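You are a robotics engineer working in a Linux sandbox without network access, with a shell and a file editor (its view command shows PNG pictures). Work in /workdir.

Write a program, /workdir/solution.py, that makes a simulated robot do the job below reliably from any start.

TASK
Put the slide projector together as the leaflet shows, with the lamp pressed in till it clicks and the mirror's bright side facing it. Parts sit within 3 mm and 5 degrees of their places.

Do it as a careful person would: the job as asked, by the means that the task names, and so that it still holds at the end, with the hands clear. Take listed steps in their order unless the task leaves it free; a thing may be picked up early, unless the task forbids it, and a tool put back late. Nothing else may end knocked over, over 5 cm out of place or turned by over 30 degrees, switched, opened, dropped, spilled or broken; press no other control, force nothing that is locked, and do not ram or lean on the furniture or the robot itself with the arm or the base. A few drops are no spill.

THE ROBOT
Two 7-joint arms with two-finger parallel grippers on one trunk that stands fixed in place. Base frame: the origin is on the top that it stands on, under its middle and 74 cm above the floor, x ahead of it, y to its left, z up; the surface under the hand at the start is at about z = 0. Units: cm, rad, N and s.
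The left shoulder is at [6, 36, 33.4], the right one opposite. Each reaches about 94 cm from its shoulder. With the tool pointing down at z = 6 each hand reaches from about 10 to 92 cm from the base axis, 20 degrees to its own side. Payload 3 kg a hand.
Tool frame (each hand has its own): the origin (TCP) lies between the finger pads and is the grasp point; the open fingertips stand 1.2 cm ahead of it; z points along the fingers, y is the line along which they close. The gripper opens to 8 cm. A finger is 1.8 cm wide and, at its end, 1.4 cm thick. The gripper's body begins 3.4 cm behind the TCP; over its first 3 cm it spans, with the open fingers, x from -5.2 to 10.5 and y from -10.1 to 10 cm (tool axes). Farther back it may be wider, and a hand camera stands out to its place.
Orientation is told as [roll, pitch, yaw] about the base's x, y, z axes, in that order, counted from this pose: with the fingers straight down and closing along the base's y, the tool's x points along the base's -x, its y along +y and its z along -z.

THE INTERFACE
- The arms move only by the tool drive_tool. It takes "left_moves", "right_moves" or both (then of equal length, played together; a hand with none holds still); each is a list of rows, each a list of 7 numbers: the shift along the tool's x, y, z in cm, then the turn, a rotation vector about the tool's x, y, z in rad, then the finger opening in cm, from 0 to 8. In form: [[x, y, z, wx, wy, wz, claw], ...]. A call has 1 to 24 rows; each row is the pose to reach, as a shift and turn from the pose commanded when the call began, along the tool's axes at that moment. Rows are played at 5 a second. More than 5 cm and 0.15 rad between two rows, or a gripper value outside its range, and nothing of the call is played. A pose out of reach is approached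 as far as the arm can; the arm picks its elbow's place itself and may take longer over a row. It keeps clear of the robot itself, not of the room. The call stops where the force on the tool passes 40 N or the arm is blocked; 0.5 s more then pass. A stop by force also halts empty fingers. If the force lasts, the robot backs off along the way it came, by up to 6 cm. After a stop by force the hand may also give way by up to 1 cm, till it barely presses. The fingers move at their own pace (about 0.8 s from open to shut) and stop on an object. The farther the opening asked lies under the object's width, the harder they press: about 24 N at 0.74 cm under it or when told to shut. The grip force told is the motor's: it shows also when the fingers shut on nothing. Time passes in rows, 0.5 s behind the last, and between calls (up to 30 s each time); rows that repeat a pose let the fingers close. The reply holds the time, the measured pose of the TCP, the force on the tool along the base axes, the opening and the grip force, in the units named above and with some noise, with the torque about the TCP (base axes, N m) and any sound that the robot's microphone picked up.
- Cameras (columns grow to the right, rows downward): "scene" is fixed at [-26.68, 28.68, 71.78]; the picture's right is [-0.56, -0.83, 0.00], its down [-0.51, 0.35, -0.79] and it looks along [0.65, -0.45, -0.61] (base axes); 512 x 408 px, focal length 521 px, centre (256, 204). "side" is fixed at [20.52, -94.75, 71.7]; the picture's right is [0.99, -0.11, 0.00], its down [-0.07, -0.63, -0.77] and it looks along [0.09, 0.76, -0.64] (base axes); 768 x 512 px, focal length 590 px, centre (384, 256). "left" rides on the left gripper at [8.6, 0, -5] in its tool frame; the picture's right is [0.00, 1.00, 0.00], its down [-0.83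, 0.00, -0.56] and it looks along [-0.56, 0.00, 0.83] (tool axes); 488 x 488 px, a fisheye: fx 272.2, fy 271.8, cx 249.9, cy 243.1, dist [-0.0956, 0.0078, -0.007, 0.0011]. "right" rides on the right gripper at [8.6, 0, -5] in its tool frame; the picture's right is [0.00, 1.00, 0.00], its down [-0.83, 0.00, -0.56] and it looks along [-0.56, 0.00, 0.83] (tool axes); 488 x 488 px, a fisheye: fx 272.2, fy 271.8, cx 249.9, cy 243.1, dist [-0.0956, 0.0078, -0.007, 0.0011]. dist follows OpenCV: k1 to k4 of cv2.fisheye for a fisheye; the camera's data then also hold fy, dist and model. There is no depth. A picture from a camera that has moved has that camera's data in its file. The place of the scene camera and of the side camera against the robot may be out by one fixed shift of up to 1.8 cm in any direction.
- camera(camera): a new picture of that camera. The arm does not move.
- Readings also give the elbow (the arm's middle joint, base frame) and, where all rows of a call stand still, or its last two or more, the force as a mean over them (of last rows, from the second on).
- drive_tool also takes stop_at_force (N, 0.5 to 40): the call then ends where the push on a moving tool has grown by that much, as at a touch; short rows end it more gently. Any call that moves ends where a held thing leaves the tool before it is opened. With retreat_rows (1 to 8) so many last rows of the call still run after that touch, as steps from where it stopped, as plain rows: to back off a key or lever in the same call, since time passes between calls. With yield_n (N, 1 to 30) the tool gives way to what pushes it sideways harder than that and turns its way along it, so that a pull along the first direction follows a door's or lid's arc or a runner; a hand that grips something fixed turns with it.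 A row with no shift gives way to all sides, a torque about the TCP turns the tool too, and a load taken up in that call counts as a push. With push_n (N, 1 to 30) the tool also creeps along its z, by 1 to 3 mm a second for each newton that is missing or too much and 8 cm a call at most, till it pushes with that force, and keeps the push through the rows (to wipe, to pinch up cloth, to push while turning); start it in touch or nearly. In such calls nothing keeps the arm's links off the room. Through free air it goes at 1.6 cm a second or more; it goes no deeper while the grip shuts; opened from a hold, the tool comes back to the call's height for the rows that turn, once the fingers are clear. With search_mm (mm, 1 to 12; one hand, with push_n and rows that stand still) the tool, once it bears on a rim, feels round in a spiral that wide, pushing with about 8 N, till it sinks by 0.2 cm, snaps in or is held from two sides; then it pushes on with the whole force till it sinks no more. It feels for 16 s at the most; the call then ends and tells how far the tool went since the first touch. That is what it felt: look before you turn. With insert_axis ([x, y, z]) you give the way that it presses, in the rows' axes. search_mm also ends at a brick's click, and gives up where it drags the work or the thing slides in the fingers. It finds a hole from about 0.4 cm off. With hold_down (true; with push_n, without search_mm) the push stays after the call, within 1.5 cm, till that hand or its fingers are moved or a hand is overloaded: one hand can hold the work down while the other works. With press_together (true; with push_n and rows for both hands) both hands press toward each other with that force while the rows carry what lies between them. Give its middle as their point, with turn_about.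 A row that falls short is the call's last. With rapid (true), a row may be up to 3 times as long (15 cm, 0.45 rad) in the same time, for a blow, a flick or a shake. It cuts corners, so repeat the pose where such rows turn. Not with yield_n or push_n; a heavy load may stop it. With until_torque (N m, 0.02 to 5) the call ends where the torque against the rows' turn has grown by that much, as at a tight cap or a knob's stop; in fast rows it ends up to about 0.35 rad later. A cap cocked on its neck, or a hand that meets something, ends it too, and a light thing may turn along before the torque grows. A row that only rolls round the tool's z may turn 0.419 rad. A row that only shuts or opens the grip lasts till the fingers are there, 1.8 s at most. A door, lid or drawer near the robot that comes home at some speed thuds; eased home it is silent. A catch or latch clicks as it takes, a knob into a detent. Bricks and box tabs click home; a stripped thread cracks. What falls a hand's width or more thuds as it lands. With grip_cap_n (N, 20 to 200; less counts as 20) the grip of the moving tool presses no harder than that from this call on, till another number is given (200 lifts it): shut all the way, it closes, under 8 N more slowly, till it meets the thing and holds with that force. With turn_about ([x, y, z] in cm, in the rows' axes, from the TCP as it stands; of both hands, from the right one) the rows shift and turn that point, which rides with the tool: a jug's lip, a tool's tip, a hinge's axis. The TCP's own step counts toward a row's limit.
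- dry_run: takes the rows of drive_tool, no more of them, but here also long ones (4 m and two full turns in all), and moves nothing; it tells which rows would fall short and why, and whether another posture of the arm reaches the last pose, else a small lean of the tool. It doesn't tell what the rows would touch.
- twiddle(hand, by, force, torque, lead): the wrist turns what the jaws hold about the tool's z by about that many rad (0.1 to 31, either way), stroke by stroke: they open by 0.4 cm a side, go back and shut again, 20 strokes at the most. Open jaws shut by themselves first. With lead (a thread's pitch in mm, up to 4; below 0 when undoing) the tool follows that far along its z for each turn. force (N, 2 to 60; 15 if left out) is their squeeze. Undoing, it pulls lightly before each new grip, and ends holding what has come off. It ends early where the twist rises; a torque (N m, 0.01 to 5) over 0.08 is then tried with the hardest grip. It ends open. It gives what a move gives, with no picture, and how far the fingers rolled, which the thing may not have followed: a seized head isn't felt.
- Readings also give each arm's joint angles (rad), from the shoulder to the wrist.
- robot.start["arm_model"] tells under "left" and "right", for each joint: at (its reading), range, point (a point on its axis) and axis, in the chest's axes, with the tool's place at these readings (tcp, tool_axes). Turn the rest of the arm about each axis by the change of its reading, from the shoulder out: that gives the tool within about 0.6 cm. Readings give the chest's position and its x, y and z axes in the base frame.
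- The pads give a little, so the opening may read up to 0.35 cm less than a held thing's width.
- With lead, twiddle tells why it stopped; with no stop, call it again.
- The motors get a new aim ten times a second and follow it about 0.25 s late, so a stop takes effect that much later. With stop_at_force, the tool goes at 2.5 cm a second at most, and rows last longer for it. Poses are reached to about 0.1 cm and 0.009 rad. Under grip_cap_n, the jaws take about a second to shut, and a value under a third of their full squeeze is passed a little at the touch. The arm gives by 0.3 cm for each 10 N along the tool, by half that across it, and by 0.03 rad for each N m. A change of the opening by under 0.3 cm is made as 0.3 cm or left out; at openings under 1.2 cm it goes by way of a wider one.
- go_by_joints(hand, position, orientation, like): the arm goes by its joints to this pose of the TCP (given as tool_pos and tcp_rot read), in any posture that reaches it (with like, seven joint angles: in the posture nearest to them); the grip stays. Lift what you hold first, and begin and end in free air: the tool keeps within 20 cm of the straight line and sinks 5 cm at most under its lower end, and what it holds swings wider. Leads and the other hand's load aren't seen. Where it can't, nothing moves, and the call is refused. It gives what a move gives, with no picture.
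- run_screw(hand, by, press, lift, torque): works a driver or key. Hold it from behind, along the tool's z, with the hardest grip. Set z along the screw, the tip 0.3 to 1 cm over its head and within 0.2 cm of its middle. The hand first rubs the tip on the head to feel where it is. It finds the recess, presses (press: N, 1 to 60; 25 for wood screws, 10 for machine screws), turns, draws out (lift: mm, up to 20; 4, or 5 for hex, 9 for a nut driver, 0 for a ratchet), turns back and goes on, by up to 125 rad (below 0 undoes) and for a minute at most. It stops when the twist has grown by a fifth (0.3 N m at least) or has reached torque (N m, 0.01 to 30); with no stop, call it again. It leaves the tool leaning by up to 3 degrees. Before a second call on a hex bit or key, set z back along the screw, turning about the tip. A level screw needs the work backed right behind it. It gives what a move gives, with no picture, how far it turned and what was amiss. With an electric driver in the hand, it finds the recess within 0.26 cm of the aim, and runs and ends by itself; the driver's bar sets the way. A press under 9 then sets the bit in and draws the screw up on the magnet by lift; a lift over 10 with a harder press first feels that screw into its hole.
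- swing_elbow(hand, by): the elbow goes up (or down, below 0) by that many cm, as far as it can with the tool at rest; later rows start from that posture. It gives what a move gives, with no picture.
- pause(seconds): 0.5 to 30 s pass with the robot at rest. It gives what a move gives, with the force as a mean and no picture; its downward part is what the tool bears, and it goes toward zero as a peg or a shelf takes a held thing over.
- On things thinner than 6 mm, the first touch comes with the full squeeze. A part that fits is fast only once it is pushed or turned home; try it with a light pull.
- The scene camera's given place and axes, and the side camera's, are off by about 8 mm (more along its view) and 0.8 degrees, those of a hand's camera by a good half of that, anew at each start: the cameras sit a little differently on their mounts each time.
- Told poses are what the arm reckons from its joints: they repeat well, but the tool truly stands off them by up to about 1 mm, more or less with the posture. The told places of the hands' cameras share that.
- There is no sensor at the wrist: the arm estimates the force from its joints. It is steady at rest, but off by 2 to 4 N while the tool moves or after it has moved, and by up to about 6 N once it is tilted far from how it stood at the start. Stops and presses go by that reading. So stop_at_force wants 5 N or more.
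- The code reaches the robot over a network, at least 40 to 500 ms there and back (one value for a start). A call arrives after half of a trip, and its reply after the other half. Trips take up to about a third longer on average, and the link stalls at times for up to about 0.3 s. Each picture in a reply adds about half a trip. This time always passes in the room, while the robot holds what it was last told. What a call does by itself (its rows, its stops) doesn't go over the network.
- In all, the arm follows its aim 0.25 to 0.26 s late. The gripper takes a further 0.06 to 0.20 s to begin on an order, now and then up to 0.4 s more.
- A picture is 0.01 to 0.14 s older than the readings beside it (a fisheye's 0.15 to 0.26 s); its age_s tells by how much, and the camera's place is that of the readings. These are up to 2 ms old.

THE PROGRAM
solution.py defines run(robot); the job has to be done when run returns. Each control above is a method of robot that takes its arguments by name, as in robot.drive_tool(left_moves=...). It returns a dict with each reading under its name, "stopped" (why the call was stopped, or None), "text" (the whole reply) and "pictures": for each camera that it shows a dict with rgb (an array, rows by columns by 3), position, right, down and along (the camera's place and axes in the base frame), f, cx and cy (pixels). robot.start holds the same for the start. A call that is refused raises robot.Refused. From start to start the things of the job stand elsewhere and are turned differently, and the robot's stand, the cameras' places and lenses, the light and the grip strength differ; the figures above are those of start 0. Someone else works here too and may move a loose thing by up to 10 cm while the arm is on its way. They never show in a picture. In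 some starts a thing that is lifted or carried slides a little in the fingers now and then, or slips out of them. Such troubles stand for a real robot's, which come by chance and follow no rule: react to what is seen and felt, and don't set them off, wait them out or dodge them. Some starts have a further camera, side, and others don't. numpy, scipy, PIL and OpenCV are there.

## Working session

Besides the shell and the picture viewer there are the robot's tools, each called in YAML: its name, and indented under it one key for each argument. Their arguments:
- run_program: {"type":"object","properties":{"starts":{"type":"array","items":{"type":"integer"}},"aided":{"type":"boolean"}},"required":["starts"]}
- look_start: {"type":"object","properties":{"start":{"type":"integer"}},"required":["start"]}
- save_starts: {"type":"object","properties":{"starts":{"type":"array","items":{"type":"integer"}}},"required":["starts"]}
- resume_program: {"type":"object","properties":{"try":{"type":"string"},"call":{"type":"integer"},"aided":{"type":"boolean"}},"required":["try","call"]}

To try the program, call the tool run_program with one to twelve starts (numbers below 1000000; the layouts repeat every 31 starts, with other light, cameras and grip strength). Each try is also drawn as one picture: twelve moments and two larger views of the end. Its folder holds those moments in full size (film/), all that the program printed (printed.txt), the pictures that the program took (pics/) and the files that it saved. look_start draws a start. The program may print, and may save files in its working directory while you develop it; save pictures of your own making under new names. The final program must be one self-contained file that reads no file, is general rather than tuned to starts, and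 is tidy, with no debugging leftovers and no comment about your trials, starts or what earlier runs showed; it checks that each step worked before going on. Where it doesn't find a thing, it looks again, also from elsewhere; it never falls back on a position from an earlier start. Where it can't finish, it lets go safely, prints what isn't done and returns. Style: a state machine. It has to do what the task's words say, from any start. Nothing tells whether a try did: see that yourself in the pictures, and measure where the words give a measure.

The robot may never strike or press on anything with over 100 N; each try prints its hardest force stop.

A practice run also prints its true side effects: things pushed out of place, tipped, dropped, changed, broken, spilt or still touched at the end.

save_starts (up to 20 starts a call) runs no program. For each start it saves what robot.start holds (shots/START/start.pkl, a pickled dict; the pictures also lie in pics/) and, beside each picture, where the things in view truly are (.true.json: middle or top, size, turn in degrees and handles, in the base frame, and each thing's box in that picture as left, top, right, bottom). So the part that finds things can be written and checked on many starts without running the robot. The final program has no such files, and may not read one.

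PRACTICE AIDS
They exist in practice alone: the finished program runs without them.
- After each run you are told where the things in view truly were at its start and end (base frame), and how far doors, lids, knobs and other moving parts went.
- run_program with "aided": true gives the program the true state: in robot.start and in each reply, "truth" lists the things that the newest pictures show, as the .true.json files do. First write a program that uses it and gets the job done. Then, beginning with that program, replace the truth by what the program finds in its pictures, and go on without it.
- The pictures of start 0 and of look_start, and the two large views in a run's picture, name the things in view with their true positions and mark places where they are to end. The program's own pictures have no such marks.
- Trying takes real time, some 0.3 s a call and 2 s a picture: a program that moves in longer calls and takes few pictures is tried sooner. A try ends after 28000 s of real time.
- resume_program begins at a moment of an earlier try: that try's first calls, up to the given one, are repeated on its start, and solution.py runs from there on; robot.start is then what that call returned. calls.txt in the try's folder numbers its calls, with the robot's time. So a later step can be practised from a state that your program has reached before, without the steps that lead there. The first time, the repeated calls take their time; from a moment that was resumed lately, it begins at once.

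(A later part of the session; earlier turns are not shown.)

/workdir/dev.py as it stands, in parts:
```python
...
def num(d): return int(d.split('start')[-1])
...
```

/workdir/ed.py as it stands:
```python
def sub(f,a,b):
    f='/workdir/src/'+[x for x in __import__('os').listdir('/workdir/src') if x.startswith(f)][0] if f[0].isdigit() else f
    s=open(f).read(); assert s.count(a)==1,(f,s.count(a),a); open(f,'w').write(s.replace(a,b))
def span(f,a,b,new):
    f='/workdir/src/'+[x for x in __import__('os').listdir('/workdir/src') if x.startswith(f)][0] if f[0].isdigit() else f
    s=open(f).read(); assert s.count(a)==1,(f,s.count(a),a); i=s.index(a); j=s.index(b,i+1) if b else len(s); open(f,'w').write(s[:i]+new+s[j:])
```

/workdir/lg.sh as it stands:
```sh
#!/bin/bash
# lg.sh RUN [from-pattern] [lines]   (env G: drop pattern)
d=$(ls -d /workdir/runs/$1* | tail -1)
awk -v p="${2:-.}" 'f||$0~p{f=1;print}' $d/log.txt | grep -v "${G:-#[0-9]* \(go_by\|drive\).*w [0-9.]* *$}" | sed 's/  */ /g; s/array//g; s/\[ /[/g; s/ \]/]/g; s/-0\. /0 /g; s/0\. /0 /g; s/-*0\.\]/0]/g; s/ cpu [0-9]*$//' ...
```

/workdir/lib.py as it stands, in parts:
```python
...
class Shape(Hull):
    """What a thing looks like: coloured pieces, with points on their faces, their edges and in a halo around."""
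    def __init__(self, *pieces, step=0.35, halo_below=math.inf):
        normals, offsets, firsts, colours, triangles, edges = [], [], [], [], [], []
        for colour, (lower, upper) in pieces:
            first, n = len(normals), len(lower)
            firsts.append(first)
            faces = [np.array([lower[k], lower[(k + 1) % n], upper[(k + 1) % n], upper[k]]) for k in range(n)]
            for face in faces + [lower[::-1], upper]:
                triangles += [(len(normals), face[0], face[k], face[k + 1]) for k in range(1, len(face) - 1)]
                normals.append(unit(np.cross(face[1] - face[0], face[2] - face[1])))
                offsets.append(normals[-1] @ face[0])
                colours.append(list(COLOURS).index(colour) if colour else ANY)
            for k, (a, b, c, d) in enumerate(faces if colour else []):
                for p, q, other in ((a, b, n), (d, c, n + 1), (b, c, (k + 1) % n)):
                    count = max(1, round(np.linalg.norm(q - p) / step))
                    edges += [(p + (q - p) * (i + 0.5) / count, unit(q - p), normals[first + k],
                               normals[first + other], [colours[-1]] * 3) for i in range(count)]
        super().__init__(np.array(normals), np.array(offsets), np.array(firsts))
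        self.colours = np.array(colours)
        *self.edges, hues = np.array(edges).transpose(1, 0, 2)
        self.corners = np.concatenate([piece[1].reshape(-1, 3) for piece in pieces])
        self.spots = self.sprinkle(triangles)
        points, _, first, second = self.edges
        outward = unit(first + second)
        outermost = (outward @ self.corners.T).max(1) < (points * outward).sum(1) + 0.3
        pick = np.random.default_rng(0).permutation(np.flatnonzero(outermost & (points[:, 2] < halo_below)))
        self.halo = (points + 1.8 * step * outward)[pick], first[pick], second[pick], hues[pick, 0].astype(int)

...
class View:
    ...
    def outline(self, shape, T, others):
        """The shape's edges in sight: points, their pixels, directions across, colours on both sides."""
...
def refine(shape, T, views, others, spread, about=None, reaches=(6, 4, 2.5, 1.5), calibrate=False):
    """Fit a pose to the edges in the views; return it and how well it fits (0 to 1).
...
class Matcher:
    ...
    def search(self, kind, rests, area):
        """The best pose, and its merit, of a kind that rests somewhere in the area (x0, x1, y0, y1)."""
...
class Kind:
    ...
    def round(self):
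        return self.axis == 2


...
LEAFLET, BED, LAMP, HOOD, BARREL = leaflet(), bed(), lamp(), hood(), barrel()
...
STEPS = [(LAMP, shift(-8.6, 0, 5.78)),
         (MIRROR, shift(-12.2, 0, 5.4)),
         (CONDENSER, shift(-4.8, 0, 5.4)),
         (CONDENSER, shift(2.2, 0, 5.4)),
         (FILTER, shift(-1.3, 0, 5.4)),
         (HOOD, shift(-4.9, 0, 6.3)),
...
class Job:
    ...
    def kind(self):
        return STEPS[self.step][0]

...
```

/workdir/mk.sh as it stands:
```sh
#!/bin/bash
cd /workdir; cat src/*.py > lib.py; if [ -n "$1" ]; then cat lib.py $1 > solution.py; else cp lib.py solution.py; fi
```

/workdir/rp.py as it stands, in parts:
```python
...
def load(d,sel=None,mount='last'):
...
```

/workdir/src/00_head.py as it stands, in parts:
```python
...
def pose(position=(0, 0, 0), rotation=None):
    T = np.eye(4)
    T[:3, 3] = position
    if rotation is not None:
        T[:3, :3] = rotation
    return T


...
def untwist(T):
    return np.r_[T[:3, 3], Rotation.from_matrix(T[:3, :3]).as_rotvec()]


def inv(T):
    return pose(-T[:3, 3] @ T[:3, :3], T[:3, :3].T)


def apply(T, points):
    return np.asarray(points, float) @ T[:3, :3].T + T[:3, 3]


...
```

```bash
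cd /workdir && G='#[0-9]* \(go_by\|drive\).*w [0-9.]* *$\|follow\|view\|^grasp\|^carry\|^check_grip\|^approach\|^recover\|^release\|^choose' ./lg.sh 020_start9 "choose slide" 62
```

```text
 move slide carrier left relay w 0.9 [0 0 4.] [0 0.3 -0.96] take [14.69 -1.52 7.8] [-0.3 0 -0.96] 2.7 put [48. 17.02 7.] [-0.3 0 -0.96] 1.9
 held True 0.74 0.74 [-0.03 0 -0.02 0 -0.01 0]
 held True 0.75 0.75 [-0.01 0.03 0.03 0 -0.01 0]
lower slide carrier
 #290 drive l t667 [48.06 17.04 6.97] F [0 0 1.] w 0.86 TOUCH 
 above -0.03
 move slide carrier left final w 0.9 [0 0 4.] [0 0 -1.] take [48. 17.02 7.] [0 0 -1.] 2.7 put [23.63 -31.18 9.38] [0 0 -1.] 1.4
 held True 0.71 0.70 [-0.02 -0.03 0 0 -0.01 0]
 held True 0.74 0.75 [-0.07 0.03 0.03 0 0 0]
 bedfit [-0.08 0]
lower slide carrier
 #313 drive l t719 [23.71 -31.22 9.39] F [-1. -1. 2.] w 0.83 TOUCH 
 above -0.02
inspect slide carrier
 sits slide carrier True 0.69 0.70 [0.02 0.02 -0.01 0 0 0] 
advance slide carrier
 move lens barrel left relay w 5.0 rough [-0.77 -0.17 1.01] [0.76 -0.03 -0.64] take [9.29 -20.59 3.09] [0.17 -0.6 -0.78] 6.8 put [49.01 16.86 2.92] [-0.64 -0.03 -0.76] 6.0
 held True 0.19 0.45 [-0.03 0.09 -0.08 0.16 0.02 -0.19]
replan lens barrel
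 move lens barrel left relay w 4.16 rough [-0.72 -0.25 0.95] [0.74 0.12 -0.66] put [48.71 17.66 2.91] [-0.41 -0.52 -0.75] 5.16
 #335 go_by l t820 [53.23 13.48 24.66] F [1. -1. -1.] w 0.0 STOP the held thing left the tool; the commanded pose is now the measured one HEARD thud
TROUBLE the left arm was stopped on its way: stopped (left hand): the held thing left the tool; the commanded pose is now the measured one
seek lens barrel
 search lens barrel 0.61 (([58.2 , 10.46, 2.01]), ([-0.44, -0.9 , 0.02])) 2s
 move lens barrel left final w 4.3 [-0.69 0 2.6] [0.97 0 0.26] take [56.91 8.21 2.73] [0.1 -0.36 -0.93] 6.1 put [24. -39.43 5.98] [-0.48 -0.26 -0.84] 5.3
 held True 0.24 0.25 0.25 [0.07 -0.02 -0.13 0 0.01 0]
 held True 0.29 0.30 0.30 [0 0.05 -0.01 0 0.01 0]
 bedfit [-0.04 0]
lower lens barrel
 #363 drive l t883 [23.97 -39.47 5.99] F [-2. -2. 1.] w 4.29 TOUCH 
 above 0.15
feel lens barrel
 held True 0.28 0.28 0.28 [-0.04 0 0.02 0 -0.01 0]
 above 0.08
inspect lens barrel
 sits lens barrel True 0.32 0.36 [-0.03 -0.15 -0.06 0.01 0 0] 
advance lens barrel
 sits hood True 0.61 0.62 [-0.12 -0.07 0.03 0 0 -0.01] 
 sits slide carrier True 0.62 0.65 [-0.12 -0.06 0.01 0 -0.01 -0.01] 
 sits lens barrel False 0.44 0.50 [0.01 -0.1 -0.15 0 -0.01 0] [0.07 -0.33 -0.14 0.01 -0.01 0]
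 sits lens barrel False 0.41 0.49 [-0.01 -0.07 -0.16 0 0 0] [-0.01 -0.28 -0.2 0.02 0 0]
 sits lens barrel False 0.37 0.46 [-0.01 -0.1 -0.13 0 0 0] [-0.17 -0.32 -0.15 0 0 0]
TROUBLE it does not sit in its place
 move lens barrel left final w 4.3 [-0.69 0 2.6] [0.97 0 0.26] take [23.67 -39.27 6.16] [-0.48 -0.26 -0.84] 6.1 put [24. -39.43 5.98] [-0.48 -0.26 -0.84] 5.3
 held True 0.29 0.29 0.29 [0.05 0 -0.04 0 0.01 0]
 bedfit [-0.26 0]
lower lens barrel
 #401 drive l t1009 [23.75 -39.4 5.97] F [-2. 0 2.] w 4.29 TOUCH 
 above 0.03
feel lens barrel
 held True 0.27 0.28 0.27 [-0.01 0.04 0 0 0 0]
 #404 drive l t1018 [23.74 -39.39 5.94] F [-1. 0 1.] w 4.29 STOP it sank and bears again, or is held from two sides; the commanded pose is now the measure 
 above 0.05
inspect lens barrel
 sits lens barrel False 0.29 0.35 [-0.02 -0.14 -0.04 0.01 0 0] [0.12 -0.38 -0.14 0.01 -0.01 0]
 sits lens barrel False 0.27 0.34 [-0.02 -0.1 -0.06 0 0 0] [0.03 -0.31 -0.14 0.02 0 0]
 sits lens barrel False 0.32 0.40 [-0.01 -0.08 -0.11 0 0 0] [0.07 -0.33 -0.16 0.02 0 0]
TROUBLE it does not sit in its place
 move lens barrel left final w 4.3 [-0.69 0 2.6] [0.97 0 0.26] take [23.62 -39.27 5.91] [-0.49 -0.25 -0.84] 5.2 put [24. -39.43 5.98] [-0.48 -0.26 -0.84] 5.3
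 held True 0.28 0.29 0.29 [0.13 0.04 -0.03 0 0 0]
 bedfit [-0.29 0]
lower lens barrel
```

```bash
cd /workdir && G='#[0-9]* \(go_by\|drive\).*w [0-9.]* *$\|follow\|view\|^grasp\|^carry\|^check_grip\|^approach\|^recover\|^release\|^choose' ./lg.sh 020_start30 "choose lens" 40; grep -h STOP runs/020_start30/log.txt | cut -c1-190; echo; python sts.py "lamp|mirror" 020_start4
```

```text
 move lens barrel left final w 4.3 [-0.5 0 2.6] [1. 0 0] take [22. -41.01 3.5] [-0.21 -0.15 -0.97] 6.1 put [33.72 -34.46 5.93] [0 0 -1.] 5.3
 held True 0.24 0.25 0.26 [-0.04 0 -0.07 0 -0.02 0]
 held True 0.28 0.28 0.29 [0.08 0.04 -0.03 0 -0.01 0]
 bedfit [0.09 0]
lower lens barrel
 #278 drive l t476 [33.73 -34.54 5.81] F [0 0 -1.] w 4.32 TOUCH 
 above -0.02
feel lens barrel
 held True 0.22 0.29 0.30 [0.24 0.04 -0.1 0 0.09 0]
 #281 drive l t491 [33.72 -34.51 5.64] F [0 0 0] w 4.32 STOP it sank and bears again, or is held from two sides; the commanded pose is now the measure 
 above 0.19
inspect lens barrel
 sits lens barrel False 0.29 0.41 [0 0.08 0.01 0 0 0] [-0.11 0.09 0 -0.01 0.12 0]
 sits lens barrel False 0.32 0.41 [-0.02 0 0.22 0 0.01 0] [0.21 0.08 0.2 0 0.09 0]
 sits lens barrel False 0.31 0.41 [-0.01 -0.03 0.2 0 0.01 0] [-0.15 -0.09 0.15 0 0.11 0]
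TROUBLE it does not sit in its place
 move lens barrel right final w 4.3 [-0.69 0 2.6] [0.97 0 -0.26] take [33.81 -34.66 5.96] [-0.25 0.36 -0.9] 6.1 put [34.06 -34.45 6.03] [-0.48 0.26 -0.84] 5.3
 held True 0.43 0.43 0.43 [0.03 0 -0.02 0 0 0]
 held True 0.40 0.40 0.40 [0.01 0 0 0 0 0]
 bedfit [-0.08 0]
lower lens barrel
 #312 drive r t538 [34.01 -34.53 6.06] F [-2. 0 1.] w 4.28 TOUCH 
 above 0.06
feel lens barrel
 held True 0.38 0.38 0.38 [0 -0.02 -0.02 0 0 0]
 #315 drive r t545 [34.04 -34.58 6.03] F [-1. 1. 0] w 4.28 STOP it sank and bears again, or is held from two sides; the commanded pose is now the measure 
 above 0.09
inspect lens barrel
 sits lens barrel True 0.54 0.55 [0 0.02 0.03 0 0 0] 
advance lens barrel
 sits hood True 0.58 0.60 [-0.02 -0.06 0.02 0 0 0] 
 sits slide carrier True 0.70 0.71 [0.08 -0.09 0 0.01 0.01 0] 
 sits lens barrel True 0.52 0.55 [-0.01 -0.04 0.06 0 0 0] 
finish lens barrel
   #102 drive l t187 [ 33.7  -11.6   10.39] F [0. 0. 0.] w 0.48 STOP  the force on the tool passed its limit at 50 N (the readings are from after the stop); th HEARD snap
   #281 drive l t491 [ 33.72 -34.51   5.64] F [-0. -0. -0.] w 4.32 STOP  it sank and bears again, or is held from two sides; the commanded pose is now the measure 
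   #315 drive r t545 [ 34.04 -34.58   6.03] F [-1.  1.  0.] w 4.28 STOP  it sank and bears again, or is held from two sides; the commanded pose is now the measure 

020_start4
   mirror lr H.68/.68(0.06,0.02) H.69/.69(0.02,0.01) ^.12
   lamp rrR H.25/.32(0.29,0.41) !it hung badly and 
   lamp rrR H.41/.59(0.17,0.12) H.54/.56(0.13,0.00) ^.19
   lamp rf H.59/.59(0.10,0.01) H.57/.57(0.11,0.01) B-.01 ^.14 ST.40/.42
   mirror lf H.68/.68(0.06,0.02) H.67/.67(0.03,0.00) B.06 ^.03 ST.66/.66
```

```bash
cd /workdir && grep -A8 -m1 "^feel lens" runs/020_start9/log.txt | grep "#" | cut -c1-150; grep -B5 "#102 " runs/020_start30/log.txt | cut -c1-90; python - <<'E'
from ed import *
sub('20',"        self.colours = np.array(colours)\n","        self.pieces, self.colours = pieces, np.array(colours)\n")
E
./mk.sh tail.py; cat > e6.py <<'E'
from rp import *
res=collections.defaultdict(list)
for run in sys.argv[1:]:
  for d in sorted(glob.glob('/workdir/runs/%s*'%run)):
    fs=sorted(glob.glob(d+'/v*.pkl')); sel=[n for n,f in enumerate(fs) if re.search('checkgrip|inspect|review',f)] if (re:=__import__('re')) else 0
    A,V=load(d,sel[:34]); out=[]
    for v in V:
        bed=[t for t in v.things if t.kind is BED][0]; goal=bed.pose@STEPS[v.r['step']][1]
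        if np.linalg.norm((v.tool-goal)[:2,3])>(5 if v.tag=='checkgrip' else 25): continue
        parts=[bed]+[t for t in v.things if t.fitted]; oth=[t for t in v.things if t not in parts]
        sh=Shape(*[(c,apply(inv(bed.pose)@p.pose,k)) for p in parts for c,k in p.kind.shape.pieces],step=.5)
        T,q=refine(sh,bed.pose,[v],oth,[.3,.3,.003,3e-4,3e-4,.02],bed.pose,(8,5,3,2,1.5)); n=len(v.outline(sh,bed.pose,oth)[0])
        e=(inv(bed.pose)@T@STEPS[v.r['step']][1]-STEPS[v.r['step']][1])[:2,3]; yaw=untwist(inv(bed.pose)@T)[5]
        if num(d)==9 and v.r['step']==7: out.append('%d:%s %.3f q%.2f'%(v.n,e.round(2),yaw,q))
        else: res[v.tag,v.r['step']].append([*e,yaw*10,q,n/100])
    if out: print(out)
for k in sorted(res): R=np.array(res[k]); print(k,len(R),'mean',R.mean(0).round(2),'maxabs',np.abs(R[:,:3]).max(0).round(2),'min q,n',R[:,3:].min(0).round(2))
E
OMP_NUM_THREADS=1 python e6.py 020
```

```text
   #364 drive l t884 [ 23.97 -39.47   5.99] F [-2. -2.  1.] w 4.29  
   #366 drive l t904 [ 23.82 -39.38   5.88] F [-2. -9.  4.] w 4.29  
   #367 drive l t906 [ 23.81 -39.38   5.89] F [-2. -0.  2.] w 5.28  
   #368 drive l t909 [ 23.88 -39.23  15.5 ] F [-2. -1.  1.] w 5.28  
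   #97 drive l t181 [ 33.66 -11.44  10.46] F [-1.  1.  2.] w 0.0  
   #98 drive l t182 [ 33.69 -11.46  10.45] F [-1.  1.  8.] w 0.0  
   #99 drive l t183 [ 33.77 -11.54  10.45] F [-2.  1. 13.] w 0.0  
   #100 drive l t185 [ 33.74 -11.52  10.45] F [-2.  1. 15.] w 0.0  
   #101 drive l t186 [ 33.79 -11.61  10.41] F [-1.  1. 18.] w 0.0  
   #102 drive l t187 [ 33.7  -11.6   10.39] F [0. 0. 0.] w 0.48 STOP  the force on the too
['55:[-0.2  -0.04] -0.001 q0.46', '57:[-0.24 -0.28] -0.009 q0.39', '58:[-0.17 -0.31] -0.013 q0.46', '59:[-0.14 -0.29] -0.012 q0.47']
('checkgrip', 0) 6 mean [-0.12 -0.04  0.02  0.39  1.94] maxabs [0.28 0.19 0.06] min q,n [0.34 1.39]
('checkgrip', 1) 6 mean [-0.05  0.02  0.01  0.42  3.1 ] maxabs [0.11 0.11 0.01] min q,n [0.41 2.89]
('checkgrip', 2) 6 mean [0.   0.01 0.01 0.47 4.64] maxabs [0.09 0.16 0.01] min q,n [0.44 4.51]
('checkgrip', 3) 6 mean [-0.04  0.02  0.01  0.46  4.39] maxabs [0.1  0.13 0.02] min q,n [0.43 2.69]
('checkgrip', 4) 6 mean [ 0.01  0.   -0.01  0.49  4.27] maxabs [0.09 0.11 0.03] min q,n [0.45 3.54]
('checkgrip', 5) 6 mean [-0.01  0.01 -0.01  0.39  0.73] maxabs [0.09 0.08 0.04] min q,n [0. 0.]
('checkgrip', 6) 6 mean [-0.05  0.02  0.    0.55  2.97] maxabs [0.15 0.12 0.07] min q,n [0.47 2.21]
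('checkgrip', 7) 7 mean [ 0.01 -0.01 -0.04  0.52  2.05] maxabs [0.11 0.14 0.07] min q,n [0.5  1.48]
('inspect', 0) 6 mean [-0.11 -0.05  0.03  0.38  1.82] maxabs [0.26 0.2  0.07] min q,n [0.33 1.29]
('inspect', 1) 6 mean [-0.03  0.02  0.01  0.46  4.74] maxabs [0.1  0.11 0.02] min q,n [0.43 4.71]
('inspect', 2) 7 mean [0.   0.   0.01 0.48 5.55] maxabs [0.08 0.11 0.02] min q,n [0.45 5.45]
('inspect', 3) 6 mean [-0.03  0.01  0.01  0.48  5.18] maxabs [0.11 0.1  0.02] min q,n [0.46 4.95]
('inspect', 4) 6 mean [ 0.03 -0.   -0.01  0.52  5.54] maxabs [0.09 0.1  0.04] min q,n [0.49 4.96]
('inspect', 5) 6 mean [ 0.02  0.02 -0.01  0.59  1.8 ] maxabs [0.09 0.1  0.03] min q,n [0.48 0.62]
('inspect', 6) 6 mean [-0.03  0.02 -0.    0.57  3.7 ] maxabs [0.12 0.14 0.07] min q,n [0.5  3.13]
('inspect', 7) 8 mean [-0.   -0.04 -0.05  0.54  2.53] maxabs [0.1  0.16 0.08] min q,n [0.47 1.87]
('review', 7) 5 mean [ 0.03 -0.07 -0.05  0.52  4.82] maxabs [0.09 0.17 0.08] min q,n [0.47 4.17]
```

```bash
cd /workdir && wc -l src/*.py tail.py && cat src/00_head.py src/10_kin.py
```

```text
  169 src/00_head.py
  122 src/10_kin.py
  360 src/20_vision.py
  193 src/25_things.py
  113 src/28_scene.py
  271 src/30_arm.py
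  144 src/35_plan.py
  428 src/40_job.py
   72 tail.py
 1872 total
"""Assemble the slide projector with two 7-joint arms (units: cm, rad, N)."""
import collections
import contextlib
import dataclasses
import functools
import heapq
import itertools
import math

import cv2
import numpy as np
from scipy import ndimage
from scipy.spatial.transform import Rotation

EX, EY, EZ = np.eye(3)


# --------------------------------------------------------------------------
# Geometry: poses are 4 x 4 matrices in the base frame
# --------------------------------------------------------------------------

def unit(v):
    v = np.asarray(v, float)
    return v / (np.linalg.norm(v, axis=-1, keepdims=True) + 1e-12)


def pose(position=(0, 0, 0), rotation=None):
    T = np.eye(4)
    T[:3, 3] = position
    if rotation is not None:
        T[:3, :3] = rotation
    return T


def shift(x=0.0, y=0.0, z=0.0):
    return pose((x, y, z))


def turn(axis, angle):
    return pose(rotation=Rotation.from_rotvec(unit(axis) * angle).as_matrix())


def twist(x):
    """Pose from a shift and a rotation vector, or a stack of poses from a stack of them."""
    x = np.asarray(x, float)
    T = np.tile(np.eye(4), x.shape[:-1] + (1, 1))
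    T[..., :3, 3], T[..., :3, :3] = x[..., :3], Rotation.from_rotvec(x[..., 3:]).as_matrix()
    return T


def motions(**amounts):
    """A stack of poses, each made of shifts (x, y, z) and turns (rx, ry, rz) in the order given."""
    axes = dict(zip(('x', 'y', 'z', 'rx', 'ry', 'rz'), np.eye(6)))
    return functools.reduce(np.matmul, [twist(np.outer(values, axes[name])) for name, values in amounts.items()])


def untwist(T):
    return np.r_[T[:3, 3], Rotation.from_matrix(T[:3, :3]).as_rotvec()]


def inv(T):
    return pose(-T[:3, 3] @ T[:3, :3], T[:3, :3].T)


def apply(T, points):
    return np.asarray(points, float) @ T[:3, :3].T + T[:3, 3]


def frame(position, z, x_hint):
    """Pose with this z axis, and its x axis as near to x_hint as can be."""
    z = unit(z)
    y = unit(np.cross(z, x_hint))
    return pose(position, np.column_stack([np.cross(y, z), y, z]))


def between(A, B, s):
    """The pose at fraction s of the straight way from A to B."""
    return A @ twist(s * untwist(inv(A) @ B))


def gap(A, B):
    """Distance and angle between two poses."""
    x = untwist(inv(A) @ B)
    return np.linalg.norm(x[:3]), np.linalg.norm(x[3:])


def heading(v):
    return math.atan2(v[1], v[0])


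def flat(x, y, z, yaw):
    return shift(x, y, z) @ turn(EZ, yaw)


def boxes(*spans):
    """Boxes from (x0, x1, y0, y1, z0, z1): their poses and their half sizes."""
    spans = np.array(spans, float).reshape(-1, 3, 2)
    return (np.array([pose(c) for c in spans.mean(2)]).reshape(-1, 4, 4),
            np.abs(spans[..., 1] - spans[..., 0]) / 2)


def moved(T, solid):
    return T @ solid[0], solid[1]


def joined(solids):
    solids = [boxes()] + list(solids)
    return np.concatenate([s[0] for s in solids]), np.concatenate([s[1] for s in solids])


def in_frames(points, frames):
    """Each point in each of the frames."""
    axes = frames[:, :3, :3]
    local = points @ axes.transpose(1, 0, 2).reshape(3, -1) - np.einsum('bi,bij->bj', frames[:, :3, 3], axes).ravel()
    return local.reshape(*points.shape[:-1], len(frames), 3)


def point_gaps(points, solid):
    """Distance of each point from the nearest box, negative inside."""
    d = np.abs(in_frames(points, solid[0])) - solid[1]
    return (np.linalg.norm(np.maximum(d, 0), axis=-1) + np.minimum(d.max(-1), 0)).min(-1)


def box_gaps(poses, solid, obstacles, far=4.0):
    """Least gap (up to far) between a solid at each pose and the obstacles."""
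    A = poses[:, None] @ solid[0]
    B, half_b = obstacles
    local = in_frames(A[..., :3, 3], B)
    rough = np.linalg.norm(np.maximum(np.abs(local) - half_b, 0), axis=-1)
    n, a, b = np.nonzero(rough - np.linalg.norm(solid[1], axis=1)[:, None] < far)
    gaps = np.full(len(poses), float(far))
    if len(n):
        R = B[b, :3, :3].transpose(0, 2, 1) @ A[n, a, :3, :3]
        t, ha, hb, size = local[n, a, b], solid[1][a], half_b[b], np.abs(R)
        best = np.maximum(
            (np.abs(t) - hb - np.einsum('kij,kj->ki', size, ha)).max(1),
            (np.abs(np.einsum('ki,kij->kj', t, R)) - ha - np.einsum('ki,kij->kj', hb, size)).max(1))
        for i, j in itertools.product(range(3), repeat=2):
            i1, i2, j1, j2 = (i + 1) % 3, (i + 2) % 3, (j + 1) % 3, (j + 2) % 3
            apart = (np.abs(t[:, i2] * R[:, i1, j] - t[:, i1] * R[:, i2, j])
                     - hb[:, i1] * size[:, i2, j] - hb[:, i2] * size[:, i1, j]
                     - ha[:, j1] * size[:, i, j2] - ha[:, j2] * size[:, i, j1])
            length = np.hypot(R[:, i1, j], R[:, i2, j])
            best = np.maximum(best, np.where(length > 0.02, apart / (length + 1e-9), -np.inf))
        np.minimum.at(gaps, n, best)
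    return gaps


def cheapest(options, weigh, estimate, patience):
    """The (cost, result) of least cost among (cost, item) options, or None.

    weigh(item) gives (further cost, result) or None; estimate(item) is a quick guess at that
    further cost. Once there is a result, only so many more items are weighed.
    """
    queue = [(cost, k, cost, item, False) for k, (cost, item) in enumerate(options) if cost < math.inf]
    heapq.heapify(queue)
    best = None
    while queue and patience > 0 and queue[0][0] < (best[0] if best else math.inf):
        _, k, cost, item, estimated = heapq.heappop(queue)
        if not estimated:
            heapq.heappush(queue, (cost + estimate(item), k, cost, item, True))
            continue
        outcome = weigh(item)
        if outcome and (best is None or cost + outcome[0] < best[0]):
            best = cost + outcome[0], outcome[1]
        patience -= best is not None
    return best


# --------------------------------------------------------------------------
# The robot's body
# --------------------------------------------------------------------------

TOOL_DOWN = pose(rotation=np.diag([-1.0, 1.0, -1.0]))
HAND_CAMERA = frame((8.6, 0, -5), (-0.5603, 0, 0.8283), EY)

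# Per joint: link length, offset along the joint, twist (modified Denavit-Hartenberg).
LINKS = [(0, 0, 0), (0, 0, -90), (0, 31.6, 90), (8.25, 0, 90), (-8.25, 38.4, -90), (0, 0, 90), (8.8, 20.7, 90)]
JOINT_ZERO = np.array([0, 0, 0, 0, 0, math.pi, math.pi])

# Balls that cover the arm: link, centre in the link's frame, radius.
ARM_BALLS = np.array([
    (0, 0, 0, -30, 7), (0, 0, 0, -24, 7), (0, 0, 0, -18, 7), (0, 0, 0, -12, 6.8),
    (0, 0, -3, -5, 6.2), (0, 0, -7, 0, 6.2),
    (1, 0, 0, 7, 6.2), (1, 0, -6, 3, 6.2), (1, 0, -12, 0, 6.2), (1, 0, -18, 0, 6.2),
    (2, 1, 1, -7, 6.2), (2, 8.25, 5.5, 0, 6), (3, 0, 0, 5.5, 6), (3, -7, 6, 1, 6),
    (3, -8.25, 11, 0, 6), (4, 0, 0, -22, 6), (4, 0, 5, -17, 4.5), (4, 0, 8, -12, 3.6),
    (4, 0, 9, -7, 3.6), (4, 0, 8, 0, 5.2), (4, 0, 3, 0, 5.2), (5, 0, 0, 0.5, 5.2),
    (5, 8.8, 3.5, 0, 5), (5, 8.8, -1.5, 0, 5), (6, 0, 0, -14, 4.8)])


def hand_solid(*openings):
    """The gripper in the tool frame: fingers that sweep through the openings, body, brackets and camera."""
    inner, outer = min(openings) / 2, max(openings) / 2
    fingers = [(-x, x, s * (inner + y0), s * (outer + y1), z0, z1) for s in (-1, 1) for x, y0, y1, z0, z1 in
               ((0.9, 0, 1.45, -0.9, 1.2), (1.05, 0.5, 2.0, -1.9, -0.9), (1.1, 1.0, 2.65, -3.4, -1.9))]
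    body = boxes((-2.1, 2.1, -10.2, 10.2, -7, -3.4), (-3.2, 3.2, -10.4, 10.2, -12.5, -7),
                 (-5.3, -2, -1.9, 1.9, -8.2, -4.3), (3, 8.5, -1, 1, -10, -6),
                 (-4.4, 4.4, -4.4, 9.2, -16, -11.5))
    camera = moved(HAND_CAMERA, boxes((-2, 2, -1.8, 1.8, -3, 0.5)))
    return joined([boxes(*fingers), body, camera])


class Chain:
    """Kinematics of one arm; the methods take stacks of joint vectors."""

    def __init__(self, side, start):
        model = start['arm_model'][side]
        mirror = -1 if side == 'left' else 1
        self.sign = np.array([mirror, 1, mirror, -1, mirror, -1, mirror])
        self.shoulder = np.add(start['chest position'], model['point'][0])
        self.low, self.high = np.array(model['range']).T

    def links(self, q):
        angles = np.asarray(q, float) * self.sign + JOINT_ZERO
        T, frames = pose(self.shoulder), []
        for k, (a, d, alpha) in enumerate(LINKS):
            spin = np.tile(np.eye(4), angles.shape[:-1] + (1, 1))
            spin[..., 0, 0] = spin[..., 1, 1] = np.cos(angles[..., k])
            spin[..., 1, 0] = np.sin(angles[..., k])
            spin[..., 0, 1] = -spin[..., 1, 0]
            ca, sa = math.cos(math.radians(alpha)), math.sin(math.radians(alpha))
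            T = T @ np.array([[1, 0, 0, a], [0, ca, -sa, -sa * d], [0, sa, ca, ca * d], [0, 0, 0, 1]]) @ spin
            frames.append(T)
        return np.stack(frames, -3)

    def tool(self, q):
        return self.links(q)[..., 6, :, :]

    def balls(self, q):
        F = self.links(q)[..., ARM_BALLS[:, 0].astype(int), :, :]
        return np.einsum('...bij,bj->...bi', F[..., :3, :3], ARM_BALLS[:, 1:4]) + F[..., :3, 3]

    def slack(self, q):
        """How far the joints are from their limits."""
        return np.minimum(q - self.low, self.high - q).min(-1)

    def postures(self, T, samples=200):
        """Joint vectors that reach the tool pose, sampled along the last joint."""
        last = np.linspace(self.low[6] + 0.1, self.high[6] - 0.1, samples)
        angle = np.tile(last * self.sign[6] + math.pi, 2)[:, None]
        branch = np.repeat([1.0, -1.0], samples)[:, None]
        x, y, z, p = T[:3].T
        x6 = np.cos(angle) * x - np.sin(angle) * y
        z6 = np.sin(angle) * x + np.cos(angle) * y
        back = self.shoulder - (p - 20.7 * z - 8.8 * x6)
        span = np.linalg.norm(back, axis=1, keepdims=True)
        upper, fore = math.hypot(31.6, 8.25), math.hypot(38.4, 8.25)
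        with np.errstate(invalid='ignore'):
            inner = np.arccos((upper ** 2 + fore ** 2 - span ** 2) / (2 * upper * fore))
            lean = np.arccos((fore ** 2 + span ** 2 - upper ** 2) / (2 * fore * span)) + math.atan2(8.25, 38.4)
            a, b = (back * x6).sum(1, keepdims=True), -(back @ z)[:, None]
            sixth = np.arctan2(a, b) + branch * np.arccos(-span * np.cos(lean) / np.hypot(a, b))
        fourth = math.pi + math.atan2(8.25, 31.6) + math.atan2(8.25, 38.4) - inner
        z5 = np.sin(sixth) * x6 - np.cos(sixth) * z
        z4 = unit(np.cross(back, z5))
        x4 = np.cross(z5, z4)
        fifth = np.arctan2((z6 * x4).sum(1), (z6 * z4).sum(1))
        x3 = np.cos(fourth) * x4 + np.sin(fourth) * z5
        z3 = np.cos(fourth) * z5 - np.sin(fourth) * x4
        found = []
        for s in (1, -1):
            first = np.arctan2(s * z3[:, 1], s * z3[:, 0])
            z2 = np.stack([-np.sin(first), np.cos(first), 0 * first], 1)
            third = np.arctan2((z2 * x3).sum(1), -(z2 * z4).sum(1))
            found.append(np.column_stack([first, s * np.arccos(np.clip(z3[:, 2], -1, 1)), third,
                                          -fourth, fifth, sixth, angle]))
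        q = (np.concatenate(found) - JOINT_ZERO) * self.sign
        middle = (self.low + self.high) / 2
        q = (q[np.isfinite(q).all(1)] - middle + math.pi) % math.tau - math.pi + middle
        return q[self.slack(q) > 0]

    def follow(self, q, poses):
        """Joint vectors along the tool's straight way through the poses, with the least joint motion."""
        path, begin = [], self.tool(q)
        for end in poses:
            distance, angle = gap(begin, end)
            count = max(1, math.ceil(max(distance / 1.5, angle / 0.1)))
            for k in range(1, count + 1):
                goal = between(begin, end, k / count)
                for _ in range(2):
                    F = self.links(q)
                    axes = F[:, :3, 2] * self.sign[:, None]
                    J = np.vstack([np.cross(axes, F[6, :3, 3] - F[:, :3, 3]).T / 30, axes.T])
                    error = np.r_[(goal - F[6])[:3, 3] / 30, untwist(goal @ inv(F[6]))[3:]]
                    q = q + J.T @ np.linalg.solve(J @ J.T + 1e-4 * np.eye(6), error)
                path.append(q)
            begin = end
        return np.array(path) if gap(self.tool(q), begin)[0] < 0.1 else None
```

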